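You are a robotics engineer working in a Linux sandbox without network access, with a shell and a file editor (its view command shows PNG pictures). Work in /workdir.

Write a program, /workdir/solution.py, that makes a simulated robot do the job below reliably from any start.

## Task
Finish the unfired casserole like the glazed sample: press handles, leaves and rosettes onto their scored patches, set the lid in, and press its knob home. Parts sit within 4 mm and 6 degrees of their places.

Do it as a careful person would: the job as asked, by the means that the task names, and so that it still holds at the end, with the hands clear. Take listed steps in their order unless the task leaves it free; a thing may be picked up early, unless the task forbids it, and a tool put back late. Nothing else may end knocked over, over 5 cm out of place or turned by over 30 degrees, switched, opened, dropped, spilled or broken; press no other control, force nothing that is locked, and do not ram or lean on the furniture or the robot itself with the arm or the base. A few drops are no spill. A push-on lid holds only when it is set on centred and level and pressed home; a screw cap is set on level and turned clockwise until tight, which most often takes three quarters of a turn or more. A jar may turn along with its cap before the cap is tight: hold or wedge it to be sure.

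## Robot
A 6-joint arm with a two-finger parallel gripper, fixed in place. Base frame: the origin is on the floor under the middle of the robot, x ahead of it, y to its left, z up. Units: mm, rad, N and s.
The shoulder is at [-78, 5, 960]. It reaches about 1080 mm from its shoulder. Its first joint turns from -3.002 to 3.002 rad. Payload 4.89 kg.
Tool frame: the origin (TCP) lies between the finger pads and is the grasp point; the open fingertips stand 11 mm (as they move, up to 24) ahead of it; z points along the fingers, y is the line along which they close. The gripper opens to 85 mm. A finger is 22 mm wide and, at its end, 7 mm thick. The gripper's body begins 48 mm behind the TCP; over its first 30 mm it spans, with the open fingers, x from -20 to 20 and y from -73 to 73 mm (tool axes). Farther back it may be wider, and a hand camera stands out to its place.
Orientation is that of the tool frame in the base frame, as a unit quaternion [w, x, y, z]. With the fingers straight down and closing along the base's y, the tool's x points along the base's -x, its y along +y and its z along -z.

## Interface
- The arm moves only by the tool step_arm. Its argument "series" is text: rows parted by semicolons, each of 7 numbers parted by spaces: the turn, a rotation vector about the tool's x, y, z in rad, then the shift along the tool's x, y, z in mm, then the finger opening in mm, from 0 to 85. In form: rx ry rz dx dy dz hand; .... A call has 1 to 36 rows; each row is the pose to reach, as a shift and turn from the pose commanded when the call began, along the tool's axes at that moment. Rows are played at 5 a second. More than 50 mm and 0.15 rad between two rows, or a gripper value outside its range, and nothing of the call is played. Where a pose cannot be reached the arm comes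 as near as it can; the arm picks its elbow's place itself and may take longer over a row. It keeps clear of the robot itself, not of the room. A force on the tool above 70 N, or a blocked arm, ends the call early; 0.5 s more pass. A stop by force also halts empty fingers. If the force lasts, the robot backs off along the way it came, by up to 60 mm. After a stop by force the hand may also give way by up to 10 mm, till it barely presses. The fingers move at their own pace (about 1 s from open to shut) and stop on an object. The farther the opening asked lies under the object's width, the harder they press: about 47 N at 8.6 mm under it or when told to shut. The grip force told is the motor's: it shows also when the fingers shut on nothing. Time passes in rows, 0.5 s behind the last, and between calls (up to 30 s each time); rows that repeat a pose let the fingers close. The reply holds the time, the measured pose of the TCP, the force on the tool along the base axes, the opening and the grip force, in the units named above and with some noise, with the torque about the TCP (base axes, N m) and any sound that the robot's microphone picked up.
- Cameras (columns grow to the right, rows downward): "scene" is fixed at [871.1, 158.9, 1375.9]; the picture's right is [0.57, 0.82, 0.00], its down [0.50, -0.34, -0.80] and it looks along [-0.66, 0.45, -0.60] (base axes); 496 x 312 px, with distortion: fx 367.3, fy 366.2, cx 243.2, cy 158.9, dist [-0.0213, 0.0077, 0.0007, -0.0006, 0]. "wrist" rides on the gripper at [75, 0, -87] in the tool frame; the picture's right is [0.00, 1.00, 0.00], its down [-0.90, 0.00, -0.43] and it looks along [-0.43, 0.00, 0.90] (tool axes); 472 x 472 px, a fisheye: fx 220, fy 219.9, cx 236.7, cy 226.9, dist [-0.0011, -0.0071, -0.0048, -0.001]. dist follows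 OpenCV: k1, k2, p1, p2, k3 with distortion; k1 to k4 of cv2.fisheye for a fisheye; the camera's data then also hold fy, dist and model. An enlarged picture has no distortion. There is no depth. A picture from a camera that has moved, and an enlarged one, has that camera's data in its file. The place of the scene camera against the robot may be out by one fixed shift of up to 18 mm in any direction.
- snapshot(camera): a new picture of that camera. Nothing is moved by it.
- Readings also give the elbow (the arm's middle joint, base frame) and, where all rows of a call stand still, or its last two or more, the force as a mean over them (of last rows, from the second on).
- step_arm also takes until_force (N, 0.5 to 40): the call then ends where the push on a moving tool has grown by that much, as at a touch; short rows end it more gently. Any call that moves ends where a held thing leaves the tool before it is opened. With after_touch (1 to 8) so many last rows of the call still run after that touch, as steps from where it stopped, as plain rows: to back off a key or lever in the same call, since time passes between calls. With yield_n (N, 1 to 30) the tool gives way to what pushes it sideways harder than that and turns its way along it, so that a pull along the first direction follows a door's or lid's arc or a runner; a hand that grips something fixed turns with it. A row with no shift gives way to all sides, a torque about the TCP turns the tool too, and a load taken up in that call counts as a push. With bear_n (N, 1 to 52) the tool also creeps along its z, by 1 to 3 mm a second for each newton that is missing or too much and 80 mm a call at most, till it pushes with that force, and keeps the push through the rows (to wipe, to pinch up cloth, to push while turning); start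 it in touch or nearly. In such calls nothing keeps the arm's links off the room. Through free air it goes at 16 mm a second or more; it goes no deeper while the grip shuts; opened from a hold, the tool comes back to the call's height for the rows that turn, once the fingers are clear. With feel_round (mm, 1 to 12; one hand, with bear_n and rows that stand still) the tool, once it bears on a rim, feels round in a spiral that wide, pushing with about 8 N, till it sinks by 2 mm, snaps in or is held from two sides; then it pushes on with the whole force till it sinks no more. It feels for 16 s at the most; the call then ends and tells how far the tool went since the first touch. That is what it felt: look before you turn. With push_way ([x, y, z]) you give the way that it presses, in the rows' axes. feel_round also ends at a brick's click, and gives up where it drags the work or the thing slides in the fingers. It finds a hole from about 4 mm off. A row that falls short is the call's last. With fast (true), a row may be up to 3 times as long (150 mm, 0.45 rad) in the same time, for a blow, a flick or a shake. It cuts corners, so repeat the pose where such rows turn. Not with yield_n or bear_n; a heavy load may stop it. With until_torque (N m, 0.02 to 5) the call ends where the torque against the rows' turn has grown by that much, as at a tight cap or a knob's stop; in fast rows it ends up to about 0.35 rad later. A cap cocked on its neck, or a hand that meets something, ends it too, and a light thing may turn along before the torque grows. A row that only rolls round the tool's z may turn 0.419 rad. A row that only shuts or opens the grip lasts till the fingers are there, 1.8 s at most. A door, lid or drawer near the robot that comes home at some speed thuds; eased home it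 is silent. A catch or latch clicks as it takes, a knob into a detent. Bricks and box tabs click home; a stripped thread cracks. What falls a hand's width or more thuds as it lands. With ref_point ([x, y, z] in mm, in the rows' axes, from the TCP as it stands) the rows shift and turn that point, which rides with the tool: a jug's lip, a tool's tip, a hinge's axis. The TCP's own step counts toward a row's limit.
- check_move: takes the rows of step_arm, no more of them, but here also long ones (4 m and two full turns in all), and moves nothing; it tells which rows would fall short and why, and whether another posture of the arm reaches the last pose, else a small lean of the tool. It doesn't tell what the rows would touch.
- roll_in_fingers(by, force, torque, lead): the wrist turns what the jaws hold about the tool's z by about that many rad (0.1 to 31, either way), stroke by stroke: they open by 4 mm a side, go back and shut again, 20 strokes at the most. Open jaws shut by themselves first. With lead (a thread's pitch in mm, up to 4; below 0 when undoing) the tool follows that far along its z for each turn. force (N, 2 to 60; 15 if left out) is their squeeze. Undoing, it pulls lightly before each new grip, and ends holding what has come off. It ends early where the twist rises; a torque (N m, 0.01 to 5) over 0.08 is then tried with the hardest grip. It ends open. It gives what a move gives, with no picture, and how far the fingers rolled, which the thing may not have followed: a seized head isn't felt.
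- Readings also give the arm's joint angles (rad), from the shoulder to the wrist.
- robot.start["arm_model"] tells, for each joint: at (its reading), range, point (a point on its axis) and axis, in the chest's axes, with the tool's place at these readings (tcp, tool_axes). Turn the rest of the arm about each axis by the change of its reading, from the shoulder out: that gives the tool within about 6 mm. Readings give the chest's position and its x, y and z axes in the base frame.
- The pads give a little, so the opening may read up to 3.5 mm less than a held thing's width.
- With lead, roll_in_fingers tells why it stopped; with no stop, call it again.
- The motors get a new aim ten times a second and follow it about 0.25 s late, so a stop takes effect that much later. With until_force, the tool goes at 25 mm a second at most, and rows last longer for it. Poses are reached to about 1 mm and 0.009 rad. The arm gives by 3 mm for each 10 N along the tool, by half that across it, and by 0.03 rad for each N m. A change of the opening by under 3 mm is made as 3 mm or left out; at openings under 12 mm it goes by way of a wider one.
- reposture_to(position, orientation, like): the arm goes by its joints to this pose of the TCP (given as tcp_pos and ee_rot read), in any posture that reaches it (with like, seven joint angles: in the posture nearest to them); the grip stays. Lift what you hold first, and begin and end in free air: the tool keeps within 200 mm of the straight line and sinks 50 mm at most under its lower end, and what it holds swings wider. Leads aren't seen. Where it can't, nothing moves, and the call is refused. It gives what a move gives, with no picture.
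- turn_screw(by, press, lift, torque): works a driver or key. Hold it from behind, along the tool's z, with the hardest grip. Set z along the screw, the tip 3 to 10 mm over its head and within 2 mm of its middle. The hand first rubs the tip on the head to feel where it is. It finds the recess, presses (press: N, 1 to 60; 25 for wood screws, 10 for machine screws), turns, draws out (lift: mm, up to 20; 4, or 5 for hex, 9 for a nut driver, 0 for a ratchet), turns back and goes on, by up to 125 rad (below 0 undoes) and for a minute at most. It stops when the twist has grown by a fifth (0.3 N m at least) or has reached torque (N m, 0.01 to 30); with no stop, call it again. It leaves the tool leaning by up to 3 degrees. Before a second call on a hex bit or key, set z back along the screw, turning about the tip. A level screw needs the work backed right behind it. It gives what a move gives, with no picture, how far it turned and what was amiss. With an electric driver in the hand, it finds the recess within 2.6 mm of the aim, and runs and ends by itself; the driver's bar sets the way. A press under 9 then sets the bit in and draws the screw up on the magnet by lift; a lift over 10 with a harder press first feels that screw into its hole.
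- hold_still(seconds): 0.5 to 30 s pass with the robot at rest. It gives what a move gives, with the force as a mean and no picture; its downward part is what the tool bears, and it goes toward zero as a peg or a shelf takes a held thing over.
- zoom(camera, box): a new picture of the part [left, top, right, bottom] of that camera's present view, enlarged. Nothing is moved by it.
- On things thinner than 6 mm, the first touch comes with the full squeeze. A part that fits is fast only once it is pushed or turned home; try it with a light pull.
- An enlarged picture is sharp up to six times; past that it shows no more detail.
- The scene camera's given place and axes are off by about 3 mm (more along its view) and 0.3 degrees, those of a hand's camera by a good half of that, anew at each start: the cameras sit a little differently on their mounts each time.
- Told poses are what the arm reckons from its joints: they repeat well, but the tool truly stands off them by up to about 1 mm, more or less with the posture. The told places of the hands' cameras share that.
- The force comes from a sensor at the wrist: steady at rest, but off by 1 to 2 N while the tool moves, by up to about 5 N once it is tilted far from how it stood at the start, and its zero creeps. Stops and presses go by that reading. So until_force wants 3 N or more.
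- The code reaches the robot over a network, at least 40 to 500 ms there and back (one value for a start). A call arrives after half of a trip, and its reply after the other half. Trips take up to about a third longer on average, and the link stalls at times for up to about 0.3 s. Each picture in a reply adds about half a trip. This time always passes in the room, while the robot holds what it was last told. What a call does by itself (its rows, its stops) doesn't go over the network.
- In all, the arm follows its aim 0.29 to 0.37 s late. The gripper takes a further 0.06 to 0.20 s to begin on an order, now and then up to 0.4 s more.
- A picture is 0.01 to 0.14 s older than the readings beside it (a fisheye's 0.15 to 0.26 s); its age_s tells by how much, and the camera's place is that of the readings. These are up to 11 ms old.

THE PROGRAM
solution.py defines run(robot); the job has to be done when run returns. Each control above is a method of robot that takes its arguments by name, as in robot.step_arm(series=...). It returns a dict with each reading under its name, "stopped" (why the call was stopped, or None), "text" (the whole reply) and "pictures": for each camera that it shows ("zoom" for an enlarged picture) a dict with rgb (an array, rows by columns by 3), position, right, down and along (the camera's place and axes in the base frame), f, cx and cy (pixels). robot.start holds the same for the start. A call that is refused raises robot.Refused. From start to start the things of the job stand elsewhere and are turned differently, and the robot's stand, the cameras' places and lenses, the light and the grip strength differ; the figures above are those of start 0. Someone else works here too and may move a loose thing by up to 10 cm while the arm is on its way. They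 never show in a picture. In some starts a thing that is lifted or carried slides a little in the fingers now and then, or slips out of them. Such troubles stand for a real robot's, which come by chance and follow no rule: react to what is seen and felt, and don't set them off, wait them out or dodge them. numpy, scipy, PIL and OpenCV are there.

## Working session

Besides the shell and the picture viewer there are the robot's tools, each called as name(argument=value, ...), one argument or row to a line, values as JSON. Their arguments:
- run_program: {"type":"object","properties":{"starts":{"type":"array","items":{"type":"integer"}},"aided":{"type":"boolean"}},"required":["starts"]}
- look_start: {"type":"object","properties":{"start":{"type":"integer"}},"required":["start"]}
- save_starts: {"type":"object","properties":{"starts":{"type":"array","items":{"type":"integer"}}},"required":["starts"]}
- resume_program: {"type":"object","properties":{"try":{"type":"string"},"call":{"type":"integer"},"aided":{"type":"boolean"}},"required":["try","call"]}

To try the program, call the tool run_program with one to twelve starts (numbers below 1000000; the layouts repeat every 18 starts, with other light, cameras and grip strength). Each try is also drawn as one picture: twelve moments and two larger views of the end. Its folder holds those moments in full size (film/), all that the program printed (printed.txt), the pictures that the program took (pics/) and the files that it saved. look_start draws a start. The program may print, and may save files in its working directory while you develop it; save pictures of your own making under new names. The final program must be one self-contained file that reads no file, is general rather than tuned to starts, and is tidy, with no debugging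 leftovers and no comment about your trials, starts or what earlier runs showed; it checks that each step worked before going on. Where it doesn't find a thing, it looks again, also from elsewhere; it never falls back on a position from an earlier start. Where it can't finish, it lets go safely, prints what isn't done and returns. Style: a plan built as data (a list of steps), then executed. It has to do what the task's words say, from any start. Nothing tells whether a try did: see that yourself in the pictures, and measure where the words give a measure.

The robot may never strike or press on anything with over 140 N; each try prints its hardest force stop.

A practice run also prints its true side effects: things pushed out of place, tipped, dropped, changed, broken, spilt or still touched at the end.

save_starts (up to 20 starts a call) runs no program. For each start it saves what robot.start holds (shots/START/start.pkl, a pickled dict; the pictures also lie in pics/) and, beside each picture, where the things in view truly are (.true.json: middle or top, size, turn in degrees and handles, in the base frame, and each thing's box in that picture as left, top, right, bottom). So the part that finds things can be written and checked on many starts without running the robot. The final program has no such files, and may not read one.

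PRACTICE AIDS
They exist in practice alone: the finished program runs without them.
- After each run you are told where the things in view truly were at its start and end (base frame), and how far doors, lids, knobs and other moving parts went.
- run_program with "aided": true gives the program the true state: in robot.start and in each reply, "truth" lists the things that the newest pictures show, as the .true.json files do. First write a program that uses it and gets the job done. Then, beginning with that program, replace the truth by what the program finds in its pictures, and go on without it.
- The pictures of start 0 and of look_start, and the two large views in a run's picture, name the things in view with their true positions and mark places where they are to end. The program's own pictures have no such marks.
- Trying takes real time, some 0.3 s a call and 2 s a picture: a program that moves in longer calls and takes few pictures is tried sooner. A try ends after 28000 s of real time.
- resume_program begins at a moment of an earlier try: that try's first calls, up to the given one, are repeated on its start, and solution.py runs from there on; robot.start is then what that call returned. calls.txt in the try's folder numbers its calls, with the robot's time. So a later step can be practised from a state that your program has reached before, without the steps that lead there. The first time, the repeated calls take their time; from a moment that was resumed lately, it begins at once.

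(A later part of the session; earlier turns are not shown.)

View /workdir/runs/143_start7014/film.png

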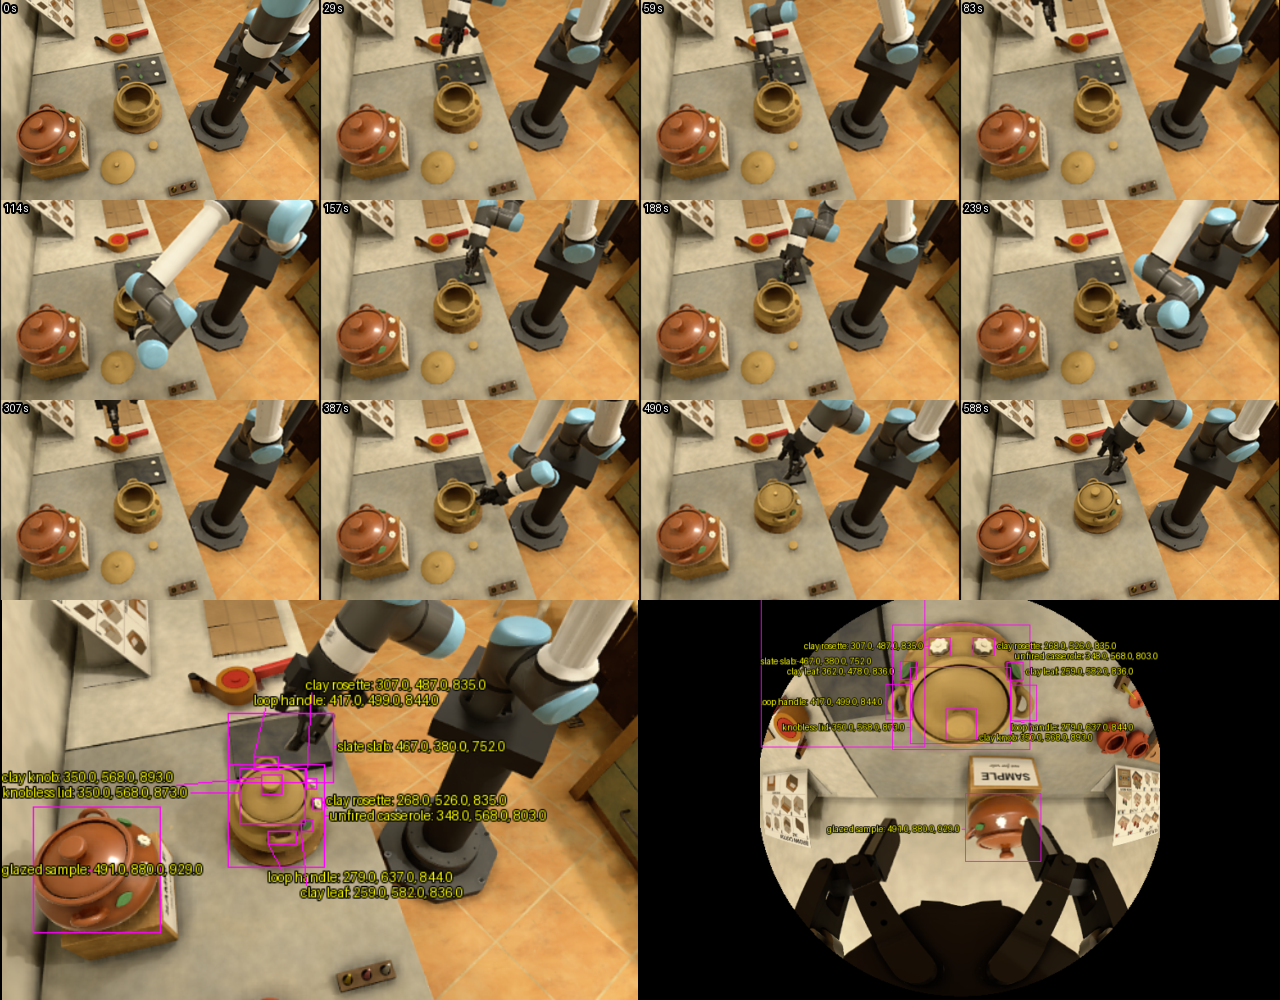

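```bash
cd /workdir && sed -n 330,860p solution.py
```

```text
    arch = np.sqrt((np.hypot(x, np.maximum(z, 0)) - 21.2) ** 2 + y ** 2 + np.minimum(z, 0) ** 2) - 5.8
    return np.minimum(np.maximum(arch, -p[..., 2]), HANDLE_FOOT(np.stack([x - 21.2, y, p[..., 2]], -1)))


def leaf_swell(angle):
    across = 10.2 * abs(np.sin(angle))
    return (np.hypot(across, 15.55) - across) / 8.4


def rosette_swell(angle):
    return 0.92 + 0.08 * np.cos(8 * angle)


def block(p, size):
    """Distance from a block of this size with slightly rounded edges."""
    beyond = abs(p - UP * size[2] / 2) - np.array(size) / 2 + 2
    return norm(np.maximum(beyond, 0), axis=-1) + np.minimum(beyond.max(-1), 0) - 2


# A patch on the pot's shoulder; and for each patch its bearing in degrees, its half length and its half width.
SEAT = frame((87.3, 0, 93.3), (np.sin(rad(46)), 0, np.cos(rad(46))), (0, 1, 0))
PATCHES = {90: (33.4, 12), -90: (33.4, 12), 54: (17.6, 9.8), -54: (17.6, 9.8), 18: (13.5, 13.5), -18: (13.5, 13.5)}


def seat_on(pot, degrees):
    """The pose of a scored patch: z stands out of the pot's shoulder, x runs round the pot."""
    return pot @ pose(turn=UP * rad(degrees)) @ SEAT


class Pot(Shape):
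    """The casserole on its bat. Its x axis points between the two round patches."""

    def __init__(self):
        profile = [(108, 0), (110.2, 2.3), (110.2, 8.2), (68, 8.2), (80, 21), (87.4, 31), (94.3, 43), (99.4, 57),
                   (100.3, 65), (99.3, 76), (97.5, 80), (86.3, 92.3), (76, 102), (72, 112), (74, 117.6), (77.1, 118.9),
                   (78.4, 122), (77.1, 125.1), (74, 126.4), (71, 126.2), (69.2, 124), (68.7, 115.5), (59.8, 115),
                   (60, 110), (90, 75), (92, 55), (62, 15)]
        super().__init__(turned(profile), 110, 126, shell=3, tries=1200000)
        ring = level(np.linspace(0, 2 * np.pi, 120, endpoint=False))
        self.patches = [(seat_on(np.eye(4), degrees), ring * (a, b, 0) - 0.9 * UP, unit(ring * (b, a, 0)))
                        for degrees, (a, b) in PATCHES.items()]

    def grazed(self, eye):
        curves = [(apply(seat, points), normals @ seat[:3, :3].T) for seat, points, normals in self.patches
                  if unit(eye - seat[:3, 3]) @ seat[:3, 2] > 0.3]
        return tuple(map(np.vstack, zip(*curves, super().grazed(eye))))


HANDLE = Shape(handle_distance, 30, 31, tries=600000)
LEAF = Shape(turned([(7.4, 0), (8.4, 1.4), (8.4, 5.9), (7.5, 8.3)], leaf_swell), 17, 8.3, tries=100000)
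ROSETTE = Shape(turned([(12.5, 0), (12.5, 5.8), (11.1, 7.6)], rosette_swell), 13, 8, tries=100000)
LID = Shape(turned([(66.5, 0), (66.5, 5.2), (50, 13), (30, 20), (8, 23), (8, 33), (6.5, 35)]),
            67, 35, shell=2.5, tries=600000)
KNOB = Shape(turned([(13, 0), (12, 9), (19.2, 17), (18.9, 23.2), (17.3, 25.6), (8, 28)]), 20, 28, tries=150000)
SLAB = Shape(lambda p: block(p, (170, 240, 25)), 150, 25, shell=3)
POT = Pot()
POT_HULL = Shape(turned([(110, 0), (110, 8), (99, 76), (78, 125)]), 110, 126, shell=4, tries=100000)
SAMPLE = Shape(turned([(68, 110), (87, 133), (99, 159), (98, 181), (72, 214), (78, 224), (10, 240), (19, 262)]),
               100, 262, shell=4)
SAMPLE_HULL = Shape(lambda p: np.minimum(block(p, (180, 200, 115)), SAMPLE.distance(p) - 10), 140, 272, tries=10000)

# Lines that show on a leaf, a rosette and a lid that lie face up, and in the mouth of a pot that has no lid.
VEIN = np.linspace((-10, 0, 8.3), (10, 0, 8.3), 40)
BOSS = 4.2 * level(np.linspace(0, 2 * np.pi, 40)) + 7.6 * UP
STUB = 7.5 * level(np.linspace(0, 2 * np.pi, 40)) + 34 * UP
GALLERY = 60 * level(np.linspace(0, 2 * np.pi, 120)) + 115 * UP


def fingertips(opening):
    """How far the fingertips stand ahead of the TCP."""
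    return np.interp(opening, (0, 25, 40, 60, 85), (24.3, 24.2, 23, 19.5, 11))


def hand_outline(opening):
    """Points round the gripper, its camera, the box opposite that and the wrist, with a little to spare."""
    backs = np.r_[0:24:4, 24:115:8]
    half_x = np.interp(backs, (32, 44, 105), (11, 20, 23))
    half_y = np.interp(backs, (0, 44, 100, 125), (opening / 2 + 7, opening / 2 + 33, 70, 44))
    inner_y = np.interp(backs, (50, 70), (opening / 2, 20))
    body = [np.column_stack([x * half_x, y, fingertips(opening) - backs])
            for x in (-1, 0, 1) for y in (-half_y, -inner_y, inner_y, half_y)]
    wrist = [54 * level(rad(np.arange(0, 360, 20))) - back * UP for back in range(92, 280, 20)]
    camera = product((61, 81, 101), (-20, 0, 20), (-120, -80))
    box = product((-55, -42, -29), range(-18, 19, 9), range(-123, -80, 6))
    return np.vstack([*body, *wrist, [*camera, *box]])


# ---------------------------------------------------------------- sight


def sample(image, pixels):
    """Image values at an array (..., 2) of pixel places; zero outside."""
    count = pixels.size // 2
    places = np.zeros((count // 1024 + 1, 1024, 2), np.float32)
    places.reshape(-1, 2)[:count] = pixels.reshape(-1, 2)
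    values = cv2.remap(image, places, None, cv2.INTER_LINEAR).reshape(-1, *image.shape[2:])
    return values[:count].reshape(pixels.shape[:-1] + image.shape[2:])


def blur(image, sigma):
    return cv2.GaussianBlur(image, (0, 0), sigma) if sigma else image


class View:
    """A picture of the hand camera, with the camera's pose and the hand's state."""

    def __init__(self, picture, tool, opening, mount):
        self.picture, self.tool, self.opening = picture, tool, opening
        self.camera = pose(picture["position"] + tool[:3, :3] @ mount)
        self.camera[:3, :3] = np.column_stack([picture["right"], picture["down"], picture["along"]])
        self.eye = self.camera[:3, 3]
        red, green, blue = np.log(np.moveaxis(picture["rgb"].astype(np.float32), -1, 0) + 12)
        self.colour = np.dstack([green, red - green, green - blue])
        self.fields = {}

    def project(self, points):
        p, c = self.picture, (points - self.eye) @ self.camera[:3, :3]
        side = np.hypot(c[..., 0], c[..., 1]) + 1e-9
        if p.get("model") == "fisheye":
            angle = np.arctan2(side, c[..., 2])
            scale = angle * np.polyval([*p["dist"][::-1], 1], angle ** 2) / side
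        else:
            scale = 1 / np.maximum(c[..., 2], 1e-3)
        return c[..., :2] * scale[..., None] * (p["f"], p.get("fy", p["f"])) + (p["cx"], p["cy"])

    def shows(self, points):
        """Which points are in the picture and not behind the gripper."""
        pixels, (rows, columns) = self.project(points), self.colour.shape[:2]
        inside = ((pixels > 4) & (pixels < (columns - 5, rows - 5))).all(-1)
        inside &= unit(points - self.eye) @ self.camera[:3, 2] > 0.45
        eye, ends = apply(inv(self.tool), self.eye), apply(inv(self.tool), points)
        for x in np.linspace(-12, 12, 5):
            share = (eye[0] - x) / np.maximum(eye[0] - ends[..., 0], 1e-3)
            side = abs(eye[1] + share * (ends[..., 1] - eye[1])) - self.opening / 2
            back = fingertips(self.opening) + 1 - (eye[2] + share * (ends[..., 2] - eye[2]))
            inside &= (share > 1) | (back < 0) | ((back < 55) & ((side < -1) | (side > 10 + 0.7 * back)))
        return inside

    def edges(self, sigma):
        """The field of edges, evened in strength, as the cosine and sine of twice their direction."""
        if not self.fields:
            colour = blur(self.colour * np.float32((1, 2, 1.5)), 1.0)
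            dy, dx = np.gradient(colour, axis=(0, 1))
            xx, yy, xy = (dx * dx).sum(-1), (dy * dy).sum(-1), (dx * dy).sum(-1)
            self.fields[0] = np.dstack([xx - yy, 2 * xy]) / (2 * blur(xx + yy, 3) + 0.012 ** 2)[..., None]
        if sigma not in self.fields:
            self.fields[sigma] = blur(self.fields[0], sigma)
        return self.fields[sigma]

    def paint(self, name, bench, shaded=False):
        """How well each pixel has the colour of this name, from 0 to 1, given the colour of the bench."""
        light, red, yellow = np.moveaxis(self.colour - np.float32(bench), -1, 0)
        grey = ramp(yellow, 0.25, 0.12) * ramp(abs(red), 0.22, 0.12)
        return {"clay": ramp(yellow, 0.08, 0.28) * ramp(red, -0.06, 0.03) * ramp(red, 0.42, 0.3),
                "glaze": ramp(red, 0.25, 0.4),
                "green": ramp(red, -0.06, -0.22),
                "white": grey if shaded else grey * ramp(light, -0.45, 0.3),
                "slate": grey * ramp(light, -0.25, -0.55) * ramp(light, -1.8, -1.3)}[name]

    def grain(self, place):
        """The size of a pixel at a place, in mm."""
        return norm(place - self.eye) / self.picture["f"]

    def outline(self, shape, T, covers=()):
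        """The outline of a shape at pose T as seen here: points (shape's frame), pixels, outward directions."""
        eye = apply(inv(T), self.eye)
        points, normals = shape.outline(eye, 5 * self.grain(T[:3, 3]))
        seen = self.shows(apply(T, points))
        for other, place in covers:
            seen &= ~other.hides(apply(inv(place) @ T, points), apply(inv(place), self.eye))
        points, normals = points[seen], normals[seen]
        pixels = self.project(apply(T, points))
        along = self.project(apply(T, points + 0.1 * np.cross(normals, unit(points - eye)))) - pixels
        outward = self.project(apply(T, points + 0.1 * normals)) - pixels
        across = unit(along[:, ::-1] * (1, -1) + 1e-12)
        return points, pixels, across * np.sign((across * outward).sum(1))[:, None]


def ramp(values, low, high):
    return np.clip((values - low) / (high - low), 0, 1)


def disc(centre, radius, step):
    """A level grid of places round centre."""
    marks = np.arange(-radius, radius + step / 2, step)
    grid = np.stack(np.meshgrid(marks, marks, [0]), -1).reshape(-1, 3)
    return centre + grid[norm(grid, axis=1) <= radius]


def search(view, shape, paint, stances, places, least=0.2):
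    """Scores and poses (a stance at a place) where the paint fills the shape's outline and ends there, best first."""
    middles = places + apply(stances[0], UP * shape.height / 2)
    reach = int(shape.radius / view.grain(places.mean(0))) | 1
    in_sight = view.shows(middles[:, None] + shape.radius / 2 * level(rad([0, 120, 240]))).any(1)
    places = places[in_sight & (sample(cv2.blur(paint, (reach, reach)), view.project(middles)) > 0.12)]
    tiles = np.floor(5 * unit(places - view.eye)) @ (1, 1e2, 1e4)
    scores = np.zeros((len(stances), len(places)))
    for tile in np.unique(tiles):
        here = places[tiles == tile]
        margin = max(1.5, shape.radius / 20, 1.3 * view.grain(here[0]))
        for row, stance in zip(scores, stances):
            points, normals = shape.outline(apply(inv(stance), view.eye - here.mean(0)), shape.radius / 5)
            inner, outer = (sample(paint, view.project(here[:, None] + apply(stance, points + normals * side)))
                            for side in (-margin, margin))
            row[tiles == tile] = (inner - outer).mean(1)
    best, scores, found = scores.argmax(0), scores.max(0), []
    while scores.max(initial=0) > least and len(found) < 5:
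        i = scores.argmax()
        found.append((scores[i], moved(stances[best[i]], places[i])))
        scores[norm(places - places[i], axis=1) < max(13, shape.radius / 3)] = 0
    return found


def bench_colour(view, centre):
    """The commonest colour among the lighter and greyer places round centre."""
    places = disc(centre, 330, 8)
    colours = sample(view.colour, view.project(places[view.shows(places)]))
    colours = colours[colours[:, 0] > np.percentile(colours[:, 0], 35)]
    tint = colours[:, 1] + colours[:, 2]
    colour = np.median(colours[tint < np.percentile(tint, 25) + 0.12], 0)
    for _ in range(3):
        colour = np.median(colours[norm((colours - colour) * (1, 3, 2), axis=1) < 0.25], 0)
    return colour


def doubled(directions):
    x, y = directions.T
    return np.float32(np.column_stack([x * x - y * y, 2 * x * y]))


def fit(views, shape, guess, spread, covers=(), axes=None):
    """The pose near guess that best lays the shape's outline on the edges in the views.

    spread tells how far the guess may be out, along (mm) and about (degrees) the axes, which default to its own.
    """
    rng, scale = np.random.default_rng(0), np.r_[spread[:3], rad(spread[3:])]
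    axes, freedoms = guess if axes is None else axes, np.diag(scale)[scale > 0]

    def placed(change):
        return axes @ pose(*np.split(change @ freedoms, 2)) @ inv(axes) @ guess

    def scorer(view, start, sigma):
        points, pixels, outward = view.outline(shape, placed(start), covers)
        slopes = [100 * (view.project(apply(placed(start + d), points)) - pixels) for d in 0.01 * np.eye(len(start))]
        return lambda changes: np.tensordot(
            sample(view.edges(sigma), pixels + np.tensordot(changes - start, slopes, 1)), doubled(outward))

    best, scatter, count = np.zeros(len(freedoms)), np.eye(len(freedoms)), 2000
    for sigma in (5, 2.5, 1.2, 0):
        scorers = [scorer(view, best, sigma) for view in views]
        for _ in range(3):
            changes = np.vstack([best, rng.multivariate_normal(best, scatter, count)])
            scores = sum(score(changes) for score in scorers)
            elite = changes[np.argsort(0.01 * max(scores.max(), 1) * (changes ** 2).sum(1) - scores)[:20]]
            best, count = elite[0], 300
            scatter = 0.25 * scatter + (elite - best).T @ (elite - best) / len(elite)
    return placed(best)


def match(view, shape, T, covers=()):
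    """The share of the shape's outline that lies on an edge."""
    _, pixels, outward = view.outline(shape, T, covers)
    near = pixels + outward * np.arange(-1, 2)[:, None, None]
    return ((sample(view.edges(0), near) * doubled(outward)).sum(-1).max(0) > 0.4).sum() / max(len(pixels), 20)


def filled(view, shape, T, paint, covers=()):
    """How well the paint fills the shape's outline."""
    _, pixels, outward = view.outline(shape, T, covers)
    return sample(paint, pixels - outward * 2.5 / view.grain(T[:3, 3])).sum() / max(len(pixels), 20)


def marked(view, T, line):
    """Whether a line on the thing at pose T is seen."""
    pixels = view.project(apply(T, line))
    along, shifts = unit(np.gradient(pixels, axis=0)), disc(np.zeros(3), 1.2, 0.2)[:, None, :2] / view.grain(T[:3, 3])
    return (sample(view.edges(1.2), pixels + shifts) * doubled(along)).sum(-1).mean(1).min() < -0.22


def fit_in_gap(view, shape, guess, covers):
    """The pose, shifted level from guess, at which the shape stands out best from the dark gap round it."""
    points, _, outward = view.outline(shape, guess, covers)
    shifts, step = disc(np.zeros(3), 4, 0.2), outward * 0.6 / view.grain(guess[:3, 3])
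    pixels, light = view.project(apply(guess, points) + shifts[:, None]), blur(view.colour[..., 0], 1)
    return moved(guess, shifts[(sample(light, pixels - step) - sample(light, pixels + step)).sum(1).argmax()])


def facing(view, pot):
    """The pot, turned so that its scored patches begin and end where the view shows dark spots on its shoulder."""
    rings = np.array([apply(seat, ring) for seat, ring, _ in POT.patches])
    ends = np.array([outward[:, 0] for _, _, outward in POT.patches])
    options = [pot @ pose(turn=UP * angle) for angle in rad(np.arange(360))]
    light = [(sample(view.colour, view.project(apply(T, rings)))[..., 0] * ends).sum() for T in options]
    return options[np.argmax(sum(np.roll(light, -step) - np.roll(light, step) for step in (1, 2)))]


class Eye:
    """Takes pictures with the hand camera. mount is how far the camera truly sits from its told place."""

    def __init__(self, robot, arm):
        self.robot, self.arm, self.mount = robot, arm, np.zeros(3)
        self.first = self.view(robot.start["pictures"]["wrist"])

    def view(self, picture):
        return View(picture, self.arm.tool, self.arm.width, self.mount)

    def whole(self):
        return self.view(self.robot.snapshot(camera="wrist")["pictures"]["wrist"])

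    def zoom(self, place, radius):
        """An enlarged picture of what lies within radius of a place."""
        first = self.first
        place = apply(first.tool @ inv(self.arm.tool), place)
        half = np.clip(np.arctan(radius / norm(place - first.eye)) * first.picture["f"], 40, 200)
        middle = np.clip(first.project(place), half, np.array(first.colour.shape[1::-1]) - half)
        box = np.r_[middle - half, middle + half].astype(int).tolist()
        return self.view(self.robot.zoom(camera="wrist", box=box)["pictures"]["zoom"])

    def stand(self, place, distance, side=UP, x=None):
        """A pose of the tool from which a place is seen from this side, or from as near to it as the arm reaches."""
        outward, offset = self.arm.outward(place), apply(inv(self.first.tool), self.first.eye)
        for lean in np.arange(0, 1, 0.15):
            back = unit(side - lean * outward)
            T = frame(place + back * distance, -back, -outward if x is None else x) @ pose(-offset)
            if self.arm.reaches(T):
                return T
        raise OutOfReach("a place to look from is out of reach")


# ---------------------------------------------------------------- the things and their places


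@dataclass(frozen=True, eq=False)
class Kind:
    """A kind of loose thing, and how it is pinched when it stands upright."""
    name: str
    shape: Shape
    paint: str
    folds: int              # it looks the same this many ways round
    width: float            # across the pinch
    grip: float             # the opening asked to hold it
    ease: float             # the opening that frees it
    pinch: float            # the height of the pinch over its foot
    depth: float = 0        # how far the pinch lies behind the fingertips
    sway: float = 0         # how far it may tip sideways on its foot, in degrees
    swivel: float = 0       # how far it may turn between the pads, in degrees
    low: float = 0          # how far down its patch it is set, to keep the upper finger off the pot's neck
    mark: object = None     # a line that shows on its upper face alone
    tips: tuple = (0,)      # by how many degrees it may lie tipped over
    topple: float = 50      # from how many degrees of tip it rights itself when it is let go

    @property
    def spare(self):
        """How much wider than a pinch the fingers open when it has fallen."""
        return max(self.ease - self.width, 7)

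    def hold(self, lean):
        """The tool's pose in the thing's frame; the tool leans about the line along which the fingers close."""
        corner = max(0, 11 * np.sin(lean) - self.depth)
        pinch = pose((-corner, 0, self.pinch + corner), (0, lean, 0))
        return pinch @ frame(UP * (fingertips(self.width) - self.depth), -UP, (1, 0, 0))

    def stances(self):
        """The poses in which it may stand upright."""
        return turns(24 // self.folds if self.folds < ROUND else 1, 2 * np.pi / self.folds)

    def rests(self):
        """The poses in which it may lie."""
        return [turn @ rest for rest in map(self.shape.resting, self.tips) for turn in turns(12)]

    def middle(self, T):
        return apply(T, UP * self.shape.height / 2)

    def face_up(self, view, T):
        return self.mark is None or marked(view, T, self.mark)


def turns(count, whole=2 * np.pi):
    return [pose(turn=UP * whole * i / count) for i in range(count)]


ROUND = 12
HANDLES = Kind("handle", HANDLE, "clay", 2, width=11.2, grip=8.4, ease=15.4, pinch=25, depth=13, sway=4, swivel=0.7,
               tips=(0, 95), topple=9)
LEAVES = Kind("leaf", LEAF, "green", 2, width=16.8, grip=14, ease=22, pinch=2.2, swivel=2, mark=VEIN,
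              tips=(0, 90, 180))
ROSETTES = Kind("rosette", ROSETTE, "white", 8, width=24, grip=21, ease=27.4, pinch=2.8, swivel=3, low=0.7,
                mark=BOSS, tips=(0, 90, 180))
LIDS = Kind("lid", LID, "clay", ROUND, width=15.6, grip=0, ease=36, pinch=25, mark=STUB, tips=(0, 70, 154), topple=75)
KNOBS = Kind("knob", KNOB, "clay", ROUND, width=37.2, grip=0, ease=56, pinch=20, depth=10, tips=(0, 70, 180), topple=15)


def arch_pinch(along, about):
    """A pinch across a handle's arch, at an angle along the arch and an angle about it."""
    spoke = np.array([np.cos(along), 0, np.sin(along)])
    way = np.sin(about) * spoke + (0, np.cos(about), 0)
    return 3.5 * UP + spoke * (21.2 - 2.3 * np.sin(about) ** 2), way, 11.4 + 4 * np.sin(about), 25 + 35 * np.sin(about)


def rim_pinch(spoke):
    """A pinch of the lid's rim by its two faces, in this direction from its middle."""
    return 54.3 * spoke + 3.8 * UP, unit(0.47 * spoke + UP), 13, 80


# Where a fallen thing may be pinched: the middle of the pinch, its direction, its width and how slippery it is.
PINCHES = {HANDLES: [(1.5 * UP, level(0), 57.5, 50), *(arch_pinch(along, about) for along in rad([45, 90, 135])
                                                 for about in rad(np.arange(0, 180, 15)))],
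           LEAVES: [(4 * UP, level(0), 32, 60), (4 * UP, level(np.pi / 2), 16.8, 15), (4 * UP, UP, 8.3, 10)],
           ROSETTES: [(4 * UP, UP, 10, 20), *((4 * UP, way, 24, 15) for way in level(rad(np.arange(0, 180, 22.5))))],
           LIDS: [*((29 * UP, way, 15.6, 20) for way in level(rad(np.arange(0, 180, 30)))),
                  *map(rim_pinch, level(rad(np.arange(0, 360, 15))))],
           KNOBS: [(20 * UP, way, 37.2, 40) for way in level(rad(np.arange(0, 180, 15)))]}

# By how many degrees the hand may lean to pinch a fallen thing.
LEANS = (0, 15, -15, 30, -30, 44, -44, 52, -52, 60, -60)
# Where on the pads the middle of a pinch may lie: aside, and behind the fingertips.
PADS = ((0, 5), (0, 2), (6, 4), (-6, 4), (8, 2), (-8, 2), (9, 1), (-9, 1))

BAT_HEIGHT = 8.2
LID_SEAT = pose(UP * 116)
KNOB_SEAT = pose(UP * 23)


def offset(seat, T):
    """How far a thing is off its seat: shifts in mm and turns in degrees, in the seat's axes."""
    return np.r_[apply(inv(seat), T[:3, 3]), np.degrees(turn_of(inv(seat) @ T))]


def laid_on(seat, T):
    """T brought down onto the plane of the seat, keeping its sideways tip and its turn."""
    x, y, _, tip, _, turn = offset(seat, T)
    return seat @ pose((x, y, 0), rad([tip, 0, turn]))


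def lean_of(T):
    """How many degrees a pose's z axis is from straight down."""
    return np.degrees(np.arccos(np.clip(-T[2, 2], -1, 1)))


def lean_limit(up):
    """How many degrees the hand may lean when this direction in it is to point up: more with its camera on top."""
    return 44 + 16 * max(np.cos(bearing(up)), 0)


def downward(place):
    """Straight down; or down and outward, at a place too far for that."""
    return max(norm(place[:2]) - PLUMB_REACH, 0) / 200 * level(bearing(place)) - UP


def way_out(tool):
    """Poses that take the hand back and up from a pose, and then stand it straight."""
    way = [moved(tool @ pose(-back * UP), up * UP) for back, up in ((10, 2), (25, 8), (40, 20), (40, 45))]
    return [*way, frame(way[-1][:3, 3], downward(way[-1][:3, 3]), np.cross(UP, tool[:3, 1]))]


# ---------------------------------------------------------------- the job


class Job:
    """What is known of the bench, and the actions that the plan's steps are made of."""

    def __init__(self, robot):
        self.robot, self.arm = robot, Arm(robot)
        self.eye, self.chance = Eye(robot, self.arm), np.random.default_rng(0)
        self.pot = None         # the pot's pose
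        self.slab = None        # the slab's pose
        self.sample = []        # the shape and the pose of the glazed sample on its plinth, if it is near
        self.neighbours = []    # the kinds and the poses of the loose things beside one that has fallen
        self.bench = None       # the bench's colour
        self.haunts = {}        # for each kind, where to look for it first
        self.misses = []        # the places at which the fingers went for a thing in vain
        self.failed = []        # the tool's poses at pinches that failed
        self.sought = None      # the kind that the present step is about
        self.held = None        # the kind of what is in the fingers
        self.way = []           # the poses through which it was carried
        self.begun = []         # the steps that were begun, each time anew
        self.placed = set()     # the steps whose things were left on their seats

    # ---- finding

    def survey(self):
        """Find the pot and the slab, and where the other things are likely to be."""
        scene = self.robot.start["pictures"]["scene"]
        eye, along = np.array(scene["position"]), np.array(scene["along"])
        aim = eye + along * (BENCH - eye[2]) / along[2]
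        for centre in [aim, *(aim + 200 * level(rad(np.arange(0, 360, 90))))]:
            self.arm.travel(self.eye.stand(centre, 510), hand=85)
            view = self.eye.whole()
            self.bench = bench_colour(view, centre)
            clay, slate = view.paint("clay", self.bench), view.paint("slate", self.bench)
            pots = search(view, POT_HULL, clay, turns(1), disc(centre, 450, 6))
            slabs = search(view, SLAB, slate, turns(36, np.pi), disc(centre, 450, 8))
            if not pots or not slabs or pots[0][0] < 0.6:
                continue
            pot, self.slab = pots[0][1], fit([view], SLAB, slabs[0][1], (8, 8, 0, 0, 0, 4))
            if match(view, SLAB, self.slab, [(POT_HULL, pot)]) < 0.6:
                continue
            for kind in (HANDLES, LEAVES, ROSETTES):
                self.haunts[kind] = [self.slab[:3, 3]]
            places = self.open_places(view, pot, disc(pot[:3, 3], 420, 3))
            for kind in (LIDS, KNOBS):
                self.haunts[kind] = [T[:3, 3] for _, T in search(view, kind.shape, clay, turns(1), places)[:2]]
            if self.measure_pot(pot):
                return self.find_sample()
        raise Trouble("the casserole and the slab were not found")

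    def measure_pot(self, pot):
        """Fix the pot's pose, and the camera's true place on the hand, from several sides."""
        self.arm.travel(self.eye.stand(pot[:3, 3], 400))
        view = self.eye.zoom(apply(pot, UP * 70), 135)
        pot = facing(view, fit([view], POT, pot, (8, 8, 0, 0, 0, 0)))
        views = [self.look_at_pot(pot, degrees) for degrees in (-50, 0, 50)]
        terms = np.vstack([np.hstack([np.eye(3)[:, :2], -view.tool[:3, :3]]) for view in views])
        for spread in ((4, 4, 4, 0, 0, 2), (1.5, 1.5, 1.5, 0, 0, 1)):
            views = [View(view.picture, view.tool, view.opening, self.eye.mount) for view in views]
            fits = [fit([view], POT, pot, spread) for view in views]
            places = np.concatenate([T[:3, 3] - UP * BENCH for T in fits])
            x, y, *shift = np.linalg.lstsq(terms, places, rcond=None)[0]
            pot = pose((x, y, BENCH), UP * bearing(sum(T[:3, 0] for T in fits)))
            self.eye.mount = self.eye.mount + shift
        if min(match(view, POT, T) for view, T in zip(views, fits)) < 0.6 or norm(self.eye.mount) > 15:
            self.eye.mount = np.zeros(3)
            return False
        self.pot = pot
        return True

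    def find_sample(self):
        """Look past the pot for the glazed sample, which the arm has to keep off."""
        for degrees in (50, 0, -50):
            self.look_at_pot(self.pot, degrees)
            view, places = self.eye.whole(), disc(self.pot[:3, 3], 500, 10)
```

run_program(
  starts=[7020,7021,7022,7023,7024,7025,7026,7027],
)

```text
start 7020: the program ran to its end; ended at 539 s after 274 calls; force stops 0; side effects: none; picture: runs/144_start7020/film.png
truly, at the start (base frame, mm): loop handle middle [552.0, 565.0, 780.0], turned 46.0 degrees; loop handle middle [609.0, 509.0, 780.0], turned 46.0 degrees; clay leaf middle [496.0, 508.0, 769.0], turned -44.0 degrees; clay leaf middle [553.0, 452.0, 769.0], turned -44.0 degrees; clay rosette middle [440.0, 451.0, 769.0], turned -44.0 degrees; clay rosette middle [497.0, 395.0, 769.0], turned -44.0 degrees; knobless lid middle [312.0, 963.0, 757.0], turned -47.0 degrees; clay knob middle [166.0, 647.0, 754.0], turned -64.0 degrees; white witness cone middle [33.0, 839.0, 774.0], turned -45.0 degrees
truly, at the end (base frame, mm): loop handle middle [451.0, 606.0, 843.0], turned 45.0 degrees; loop handle middle [313.0, 745.0, 844.0], turned 45.0 degrees; clay leaf middle [293.0, 690.0, 836.0], turned -99.0 degrees; clay leaf middle [396.0, 587.0, 836.0], turned 9.0 degrees; clay rosette middle [341.0, 595.0, 836.0], turned 63.0 degrees; clay rosette middle [302.0, 633.0, 835.0], turned 27.0 degrees; knobless lid middle [382.0, 676.0, 873.0], turned -62.0 degrees; clay knob middle [382.0, 676.0, 893.0], turned -79.0 degrees; unfired casserole middle [382.0, 676.0, 803.0], turned -45.0 degrees; slate slab middle [525.0, 480.0, 752.0], turned -44.0 degrees; glazed sample middle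 [527.0, 986.0, 929.0], turned -45.0 degrees
truly, parts that move: brown carton left wall turns from 90 (shut) to 0 (open) degrees: 2 at the start, 2 to 2 on the way, 2 at the end
The casserole is finished.

start 7021: the program ran to its end; ended at 636 s after 286 calls; force stops 0; side effects: none; picture: runs/144_start7021/film.png
truly, at the start (base frame, mm): loop handle middle [456.0, 619.0, 780.0], turned 45.0 degrees; loop handle middle [513.0, 562.0, 780.0], turned 45.0 degrees; clay leaf middle [400.0, 562.0, 769.0], turned -45.0 degrees; clay leaf middle [456.0, 506.0, 769.0], turned -45.0 degrees; clay rosette middle [343.0, 506.0, 769.0], turned -45.0 degrees; clay rosette middle [400.0, 449.0, 769.0], turned -45.0 degrees; knobless lid middle [158.0, 972.0, 757.0], turned 125.0 degrees; clay knob middle [91.0, 802.0, 754.0], turned 90.0 degrees; unfired casserole middle [279.0, 711.0, 803.0], turned -45.0 degrees
truly, at the end (base frame, mm): loop handle middle [346.0, 641.0, 844.0], turned 45.0 degrees; loop handle middle [208.0, 780.0, 844.0], turned 45.0 degrees; clay leaf middle [186.0, 723.0, 835.0], turned -99.0 degrees; clay leaf middle [292.0, 621.0, 836.0], turned 9.0 degrees; clay rosette middle [196.0, 667.0, 835.0], turned 28.0 degrees; clay rosette middle [235.0, 629.0, 835.0], turned 63.0 degrees; knobless lid middle [277.0, 709.0, 873.0], turned 110.0 degrees; clay knob middle [277.0, 709.0, 893.0], turned 75.0 degrees; unfired casserole middle [276.0, 710.0, 803.0], turned -45.0 degrees; slate slab middle [428.0, 534.0, 752.0], turned -45.0 degrees; glazed sample middle [421.0, 1022.0, 929.0], turned -45.0 degrees
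truly, parts that move: brown carton left wall turns from 90 (shut) to 0 (open) degrees: 2 at the start, 2 to 2 on the way, 2 at the end
press on the first leaf: the leaf is not where it was
The casserole is finished.

start 7022: the program ran to its end; ended at 604 s after 341 calls; force stops 0; side effects: none; picture: runs/144_start7022/film.png
truly, at the start (base frame, mm): loop handle middle [603.0, 555.0, 780.0], turned 45.0 degrees; loop handle middle [659.0, 499.0, 780.0], turned 45.0 degrees; clay leaf middle [546.0, 499.0, 769.0], turned -45.0 degrees; clay leaf middle [603.0, 442.0, 769.0], turned -45.0 degrees; clay rosette middle [490.0, 442.0, 769.0], turned -45.0 degrees; clay rosette middle [546.0, 386.0, 769.0], turned -45.0 degrees; knobless lid middle [229.0, 756.0, 757.0], turned -74.0 degrees; clay knob middle [130.0, 658.0, 754.0], turned 113.0 degrees; unfired casserole middle [385.0, 605.0, 803.0], turned -45.0 degrees
truly, at the end (base frame, mm): loop handle middle [311.0, 673.0, 844.0], turned 46.0 degrees; loop handle middle [451.0, 536.0, 844.0], turned 45.0 degrees; clay leaf middle [292.0, 617.0, 836.0], turned -99.0 degrees; clay leaf middle [395.0, 515.0, 836.0], turned 10.0 degrees; clay rosette middle [301.0, 563.0, 836.0], turned 28.0 degrees; clay rosette middle [340.0, 523.0, 836.0], turned -117.0 degrees; knobless lid middle [381.0, 604.0, 873.0], turned -89.0 degrees; clay knob middle [381.0, 604.0, 893.0], turned 99.0 degrees; unfired casserole middle [381.0, 604.0, 803.0], turned -44.0 degrees; slate slab middle [575.0, 470.0, 752.0], turned -45.0 degrees; glazed sample middle [527.0, 916.0, 929.0], turned -45.0 degrees
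truly, parts that move: brown carton left top flap turns from 90 (shut) to 0 (open) degrees: 0 at the start, 0 to 0 on the way, 0 at the end; brown carton left wall turns from 90 (shut) to 0 (open) degrees: 2 at the start, 2 to 2 on the way, 2 at the end; brown carton front top flap turns from 90 (shut) to 0 (open) degrees: 0 at the start, 0 to 0 on the way, 0 at the end
The casserole is finished.

start 7023: the program ran to its end; ended at 584 s after 294 calls; force stops 0; side effects: none; picture: runs/144_start7023/film.png
truly, at the start (base frame, mm): loop handle middle [491.0, 531.0, 780.0], turned 47.0 degrees; loop handle middle [549.0, 476.0, 780.0], turned 47.0 degrees; clay leaf middle [436.0, 473.0, 769.0], turned -43.0 degrees; clay leaf middle [494.0, 418.0, 769.0], turned -43.0 degrees; clay rosette middle [381.0, 414.0, 769.0], turned -43.0 degrees; clay rosette middle [439.0, 360.0, 769.0], turned -43.0 degrees; knobless lid middle [178.0, 781.0, 757.0], turned 127.0 degrees; clay knob middle [242.0, 463.0, 754.0], turned 2.0 degrees; unfired casserole middle [315.0, 605.0, 803.0], turned -45.0 degrees; slate slab middle [465.0, 445.0, 752.0], turned -43.0 degrees; red tape gun middle [633.0, 271.0, 769.0], turned 55.0 degrees
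truly, at the end (base frame, mm): loop handle middle [384.0, 537.0, 844.0], turned 46.0 degrees; loop handle middle [244.0, 674.0, 843.0], turned 45.0 degrees; clay leaf middle [328.0, 516.0, 836.0], turned -171.0 degrees; clay leaf middle [223.0, 617.0, 836.0], turned 81.0 degrees; clay rosette middle [274.0, 523.0, 835.0], turned 64.0 degrees; clay rosette middle [233.0, 562.0, 835.0], turned 28.0 degrees; knobless lid middle [312.0, 604.0, 873.0], turned 113.0 degrees; clay knob middle [312.0, 604.0, 893.0], turned 18.0 degrees; unfired casserole middle [313.0, 605.0, 803.0], turned -45.0 degrees; slate slab middle [465.0, 445.0, 752.0], turned -43.0 degrees; glazed sample middle [456.0, 916.0, 929.0], turned -45.0 degrees
truly, parts that move: brown carton left wall turns from 90 (shut) to 0 (open) degrees: 2 at the start, 2 to 2 on the way, 2 at the end
The casserole is finished.

start 7024: the program ran to its end; ended at 749 s after 340 calls; force stops 0; side effects: none; picture: runs/144_start7024/film.png
truly, at the start (base frame, mm): loop handle middle [580.0, 536.0, 780.0], turned 41.0 degrees; loop handle middle [631.0, 475.0, 780.0], turned 41.0 degrees; clay leaf middle [519.0, 484.0, 769.0], turned -49.0 degrees; clay leaf middle [571.0, 423.0, 769.0], turned -49.0 degrees; clay rosette middle [458.0, 432.0, 769.0], turned -49.0 degrees; clay rosette middle [510.0, 371.0, 769.0], turned -49.0 degrees; knobless lid middle [273.0, 820.0, 757.0], turned -163.0 degrees; clay knob middle [195.0, 584.0, 754.0], turned -146.0 degrees; slate slab middle [545.0, 453.0, 752.0], turned -49.0 degrees; unfired casserole middle [385.0, 605.0, 803.0], turned -45.0 degrees; red tape gun middle [704.0, 271.0, 769.0], turned 55.0 degrees
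truly, at the end (base frame, mm): loop handle middle [305.0, 674.0, 844.0], turned 46.0 degrees; loop handle middle [446.0, 539.0, 843.0], turned 46.0 degrees; clay leaf middle [286.0, 618.0, 836.0], turned -98.0 degrees; clay leaf middle [390.0, 518.0, 837.0], turned 10.0 degrees; clay rosette middle [336.0, 525.0, 836.0], turned -116.0 degrees; clay rosette middle [295.0, 564.0, 835.0], turned 28.0 degrees; knobless lid middle [374.0, 605.0, 873.0], turned -177.0 degrees; clay knob middle [374.0, 605.0, 893.0], turned -159.0 degrees; unfired casserole middle [375.0, 606.0, 803.0], turned -44.0 degrees; slate slab middle [545.0, 453.0, 752.0], turned -49.0 degrees; glazed sample middle [527.0, 916.0, 929.0], turned -45.0 degrees
truly, parts that move: brown carton left top flap turns from 90 (shut) to 0 (open) degrees: 0 at the start, 0 to 0 on the way, 0 at the end; brown carton left wall turns from 90 (shut) to 0 (open) degrees: 2 at the start, 2 to 2 on the way, 2 at the end; brown carton left bottom flap turns from 90 (shut) to 0 (open) degrees: 0 at the start, 0 to 0 on the way, 0 at the end
The casserole is finished.

start 7025: the program ran to its end; ended at 662 s after 346 calls; force stops 0; side effects: none; picture: runs/144_start7025/film.png
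truly, at the start (base frame, mm): loop handle middle [559.0, 577.0, 780.0], turned 45.0 degrees; loop handle middle [615.0, 521.0, 780.0], turned 45.0 degrees; clay leaf middle [502.0, 521.0, 769.0], turned -45.0 degrees; clay leaf middle [558.0, 464.0, 769.0], turned -45.0 degrees; clay rosette middle [445.0, 465.0, 769.0], turned -45.0 degrees; clay rosette middle [502.0, 408.0, 769.0], turned -45.0 degrees; knobless lid middle [204.0, 827.0, 757.0], turned -85.0 degrees; clay knob middle [282.0, 475.0, 754.0], turned -115.0 degrees; brown carton left bottom flap middle [755.0, 69.0, 748.0], turned to 0.0 degrees (shut 90.0, open 0.0); brown carton front bottom flap middle [770.0, 49.0, 742.0], turned to 0.0 degrees (shut 90.0, open 0.0); red tape gun middle [668.0, 306.0, 769.0], turned 55.0 degrees; brown carton left wall middle [810.0, 124.0, 748.0], turned to 2.0 degrees (shut 90.0, open 0.0); brown carton left top flap middle [864.0, 179.0, 748.0], turned to 0.0 degrees (shut 90.0, open 0.0); brown carton back bottom flap middle [869.0, -50.0, 751.0], turned to 0.0 degrees (shut 90.0, open 0.0); brown carton back wall middle [926.0, 7.0, 751.0], turned to 178.0 degrees (shut 90.0, open 0.0)
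truly, at the end (base frame, mm): loop handle middle [277.0, 709.0, 843.0], turned 45.0 degrees; loop handle middle [417.0, 570.0, 843.0], turned 45.0 degrees; clay leaf middle [258.0, 653.0, 836.0], turned -99.0 degrees; clay leaf middle [361.0, 551.0, 837.0], turned 9.0 degrees; clay rosette middle [266.0, 598.0, 835.0], turned 28.0 degrees; clay rosette middle [306.0, 559.0, 836.0], turned 62.0 degrees; knobless lid middle [347.0, 640.0, 873.0], turned -94.0 degrees; clay knob middle [347.0, 640.0, 893.0], turned -100.0 degrees; unfired casserole middle [347.0, 640.0, 803.0], turned -45.0 degrees; slate slab middle [530.0, 493.0, 752.0], turned -45.0 degrees; glazed sample middle [491.0, 951.0, 929.0], turned -45.0 degrees
truly, parts that move: brown carton left bottom flap turns from 90 (shut) to 0 (open) degrees: 0 at the start, 0 to 0 on the way, 0 at the end; brown carton front bottom flap turns from 90 (shut) to 0 (open) degrees: 0 at the start, 0 to 0 on the way, 0 at the end; brown carton left wall turns from 90 (shut) to 0 (open) degrees: 2 at the start, 2 to 2 on the way, 2 at the end; brown carton left top flap turns from 90 (shut) to 0 (open) degrees: 0 at the start, 0 to 0 on the way, 0 at the end; brown carton back bottom flap turns from 90 (shut) to 0 (open) degrees: 0 at the start, 0 to 0 on the way, 0 at the end; brown carton back wall turns from 90 (shut) to 0 (open) degrees: 178 at the start, 178 to 178 on the way, 178 at the end
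set the lid in: it slipped out of the fingers
set the lid in: it slipped out of the fingers
set the lid in: it slipped out of the fingers
The casserole is finished.

start 7026: the program ran to its end; ended at 624 s after 311 calls; force stops 0; side effects: none; picture: runs/144_start7026/film.png
truly, at the start (base frame, mm): loop handle middle [346.0, 592.0, 780.0], turned 49.0 degrees; loop handle middle [407.0, 540.0, 780.0], turned 49.0 degrees; clay leaf middle [294.0, 531.0, 769.0], turned -41.0 degrees; clay leaf middle [355.0, 479.0, 769.0], turned -41.0 degrees; clay rosette middle [242.0, 471.0, 769.0], turned -41.0 degrees; clay rosette middle [303.0, 418.0, 769.0], turned -41.0 degrees; knobless lid middle [75.0, 887.0, 757.0], turned 58.0 degrees; clay knob middle [-133.0, 759.0, 754.0], turned -142.0 degrees; unfired casserole middle [173.0, 675.0, 803.0], turned -45.0 degrees; slate slab middle [325.0, 505.0, 752.0], turned -41.0 degrees; glazed sample middle [315.0, 986.0, 929.0], turned -45.0 degrees
truly, at the end (base frame, mm): loop handle middle [102.0, 745.0, 845.0], turned 44.0 degrees; loop handle middle [239.0, 606.0, 844.0], turned 45.0 degrees; clay leaf middle [81.0, 689.0, 836.0], turned -101.0 degrees; clay leaf middle [183.0, 586.0, 836.0], turned -171.0 degrees; clay rosette middle [89.0, 635.0, 836.0], turned 27.0 degrees; clay rosette middle [128.0, 595.0, 836.0], turned 62.0 degrees; knobless lid middle [170.0, 675.0, 873.0], turned 42.0 degrees; clay knob middle [170.0, 675.0, 893.0], turned -158.0 degrees; unfired casserole middle [170.0, 675.0, 803.0], turned -45.0 degrees; slate slab middle [325.0, 505.0, 752.0], turned -41.0 degrees; glazed sample middle [315.0, 986.0, 929.0], turned -45.0 degrees
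truly, parts that move: brown carton left top flap turns from 90 (shut) to 0 (open) degrees: 0 at the start, 0 to 0 on the way, 0 at the end; brown carton left wall turns from 90 (shut) to 0 (open) degrees: 2 at the start, 2 to 2 on the way, 2 at the end; brown carton left bottom flap turns from 90 (shut) to 0 (open) degrees: 0 at the start, 0 to 0 on the way, 0 at the end; brown carton front bottom flap turns from 90 (shut) to 0 (open) degrees: 0 at the start, 0 to 0 on the way, 0 at the end
press on the first handle: the handle is not where it was
The casserole is finished.

start 7027: the program ran to its end; ended at 589 s after 293 calls; force stops 0; side effects: none; picture: runs/144_start7027/film.png
truly, at the start (base frame, mm): loop handle middle [449.0, 559.0, 780.0], turned 51.0 degrees; loop handle middle [512.0, 508.0, 780.0], turned 51.0 degrees; clay leaf middle [399.0, 496.0, 769.0], turned -39.0 degrees; clay leaf middle [461.0, 446.0, 769.0], turned -39.0 degrees; clay rosette middle [349.0, 434.0, 769.0], turned -39.0 degrees; clay rosette middle [411.0, 384.0, 769.0], turned -39.0 degrees; knobless lid middle [243.0, 919.0, 757.0], turned 118.0 degrees; clay knob middle [142.0, 728.0, 754.0], turned 5.0 degrees; white witness cone middle [-38.0, 839.0, 774.0], turned -45.0 degrees; pink witness cone middle [-13.0, 864.0, 774.0], turned -45.0 degrees
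truly, at the end (base frame, mm): loop handle middle [244.0, 745.0, 844.0], turned 45.0 degrees; loop handle middle [382.0, 606.0, 844.0], turned 45.0 degrees; clay leaf middle [224.0, 689.0, 836.0], turned -99.0 degrees; clay leaf middle [327.0, 586.0, 836.0], turned 9.0 degrees; clay rosette middle [271.0, 594.0, 835.0], turned 63.0 degrees; clay rosette middle [232.0, 633.0, 835.0], turned 27.0 degrees; knobless lid middle [313.0, 674.0, 873.0], turned 103.0 degrees; clay knob middle [313.0, 674.0, 893.0], turned -9.0 degrees; unfired casserole middle [313.0, 676.0, 803.0], turned -45.0 degrees; slate slab middle [430.0, 471.0, 752.0], turned -39.0 degrees; glazed sample middle [456.0, 986.0, 929.0], turned -45.0 degrees
truly, parts that move: brown carton left top flap turns from 90 (shut) to 0 (open) degrees: 0 at the start, 0 to 0 on the way, 0 at the end; brown carton left wall turns from 90 (shut) to 0 (open) degrees: 2 at the start, 2 to 2 on the way, 2 at the end; brown carton left bottom flap turns from 90 (shut) to 0 (open) degrees: 0 at the start, 0 to 0 on the way, 0 at the end; brown carton front bottom flap turns from 90 (shut) to 0 (open) degrees: 0 at the start, 0 to 0 on the way, 0 at the end
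press on the first leaf: the leaf is not where it was
The casserole is finished.
```

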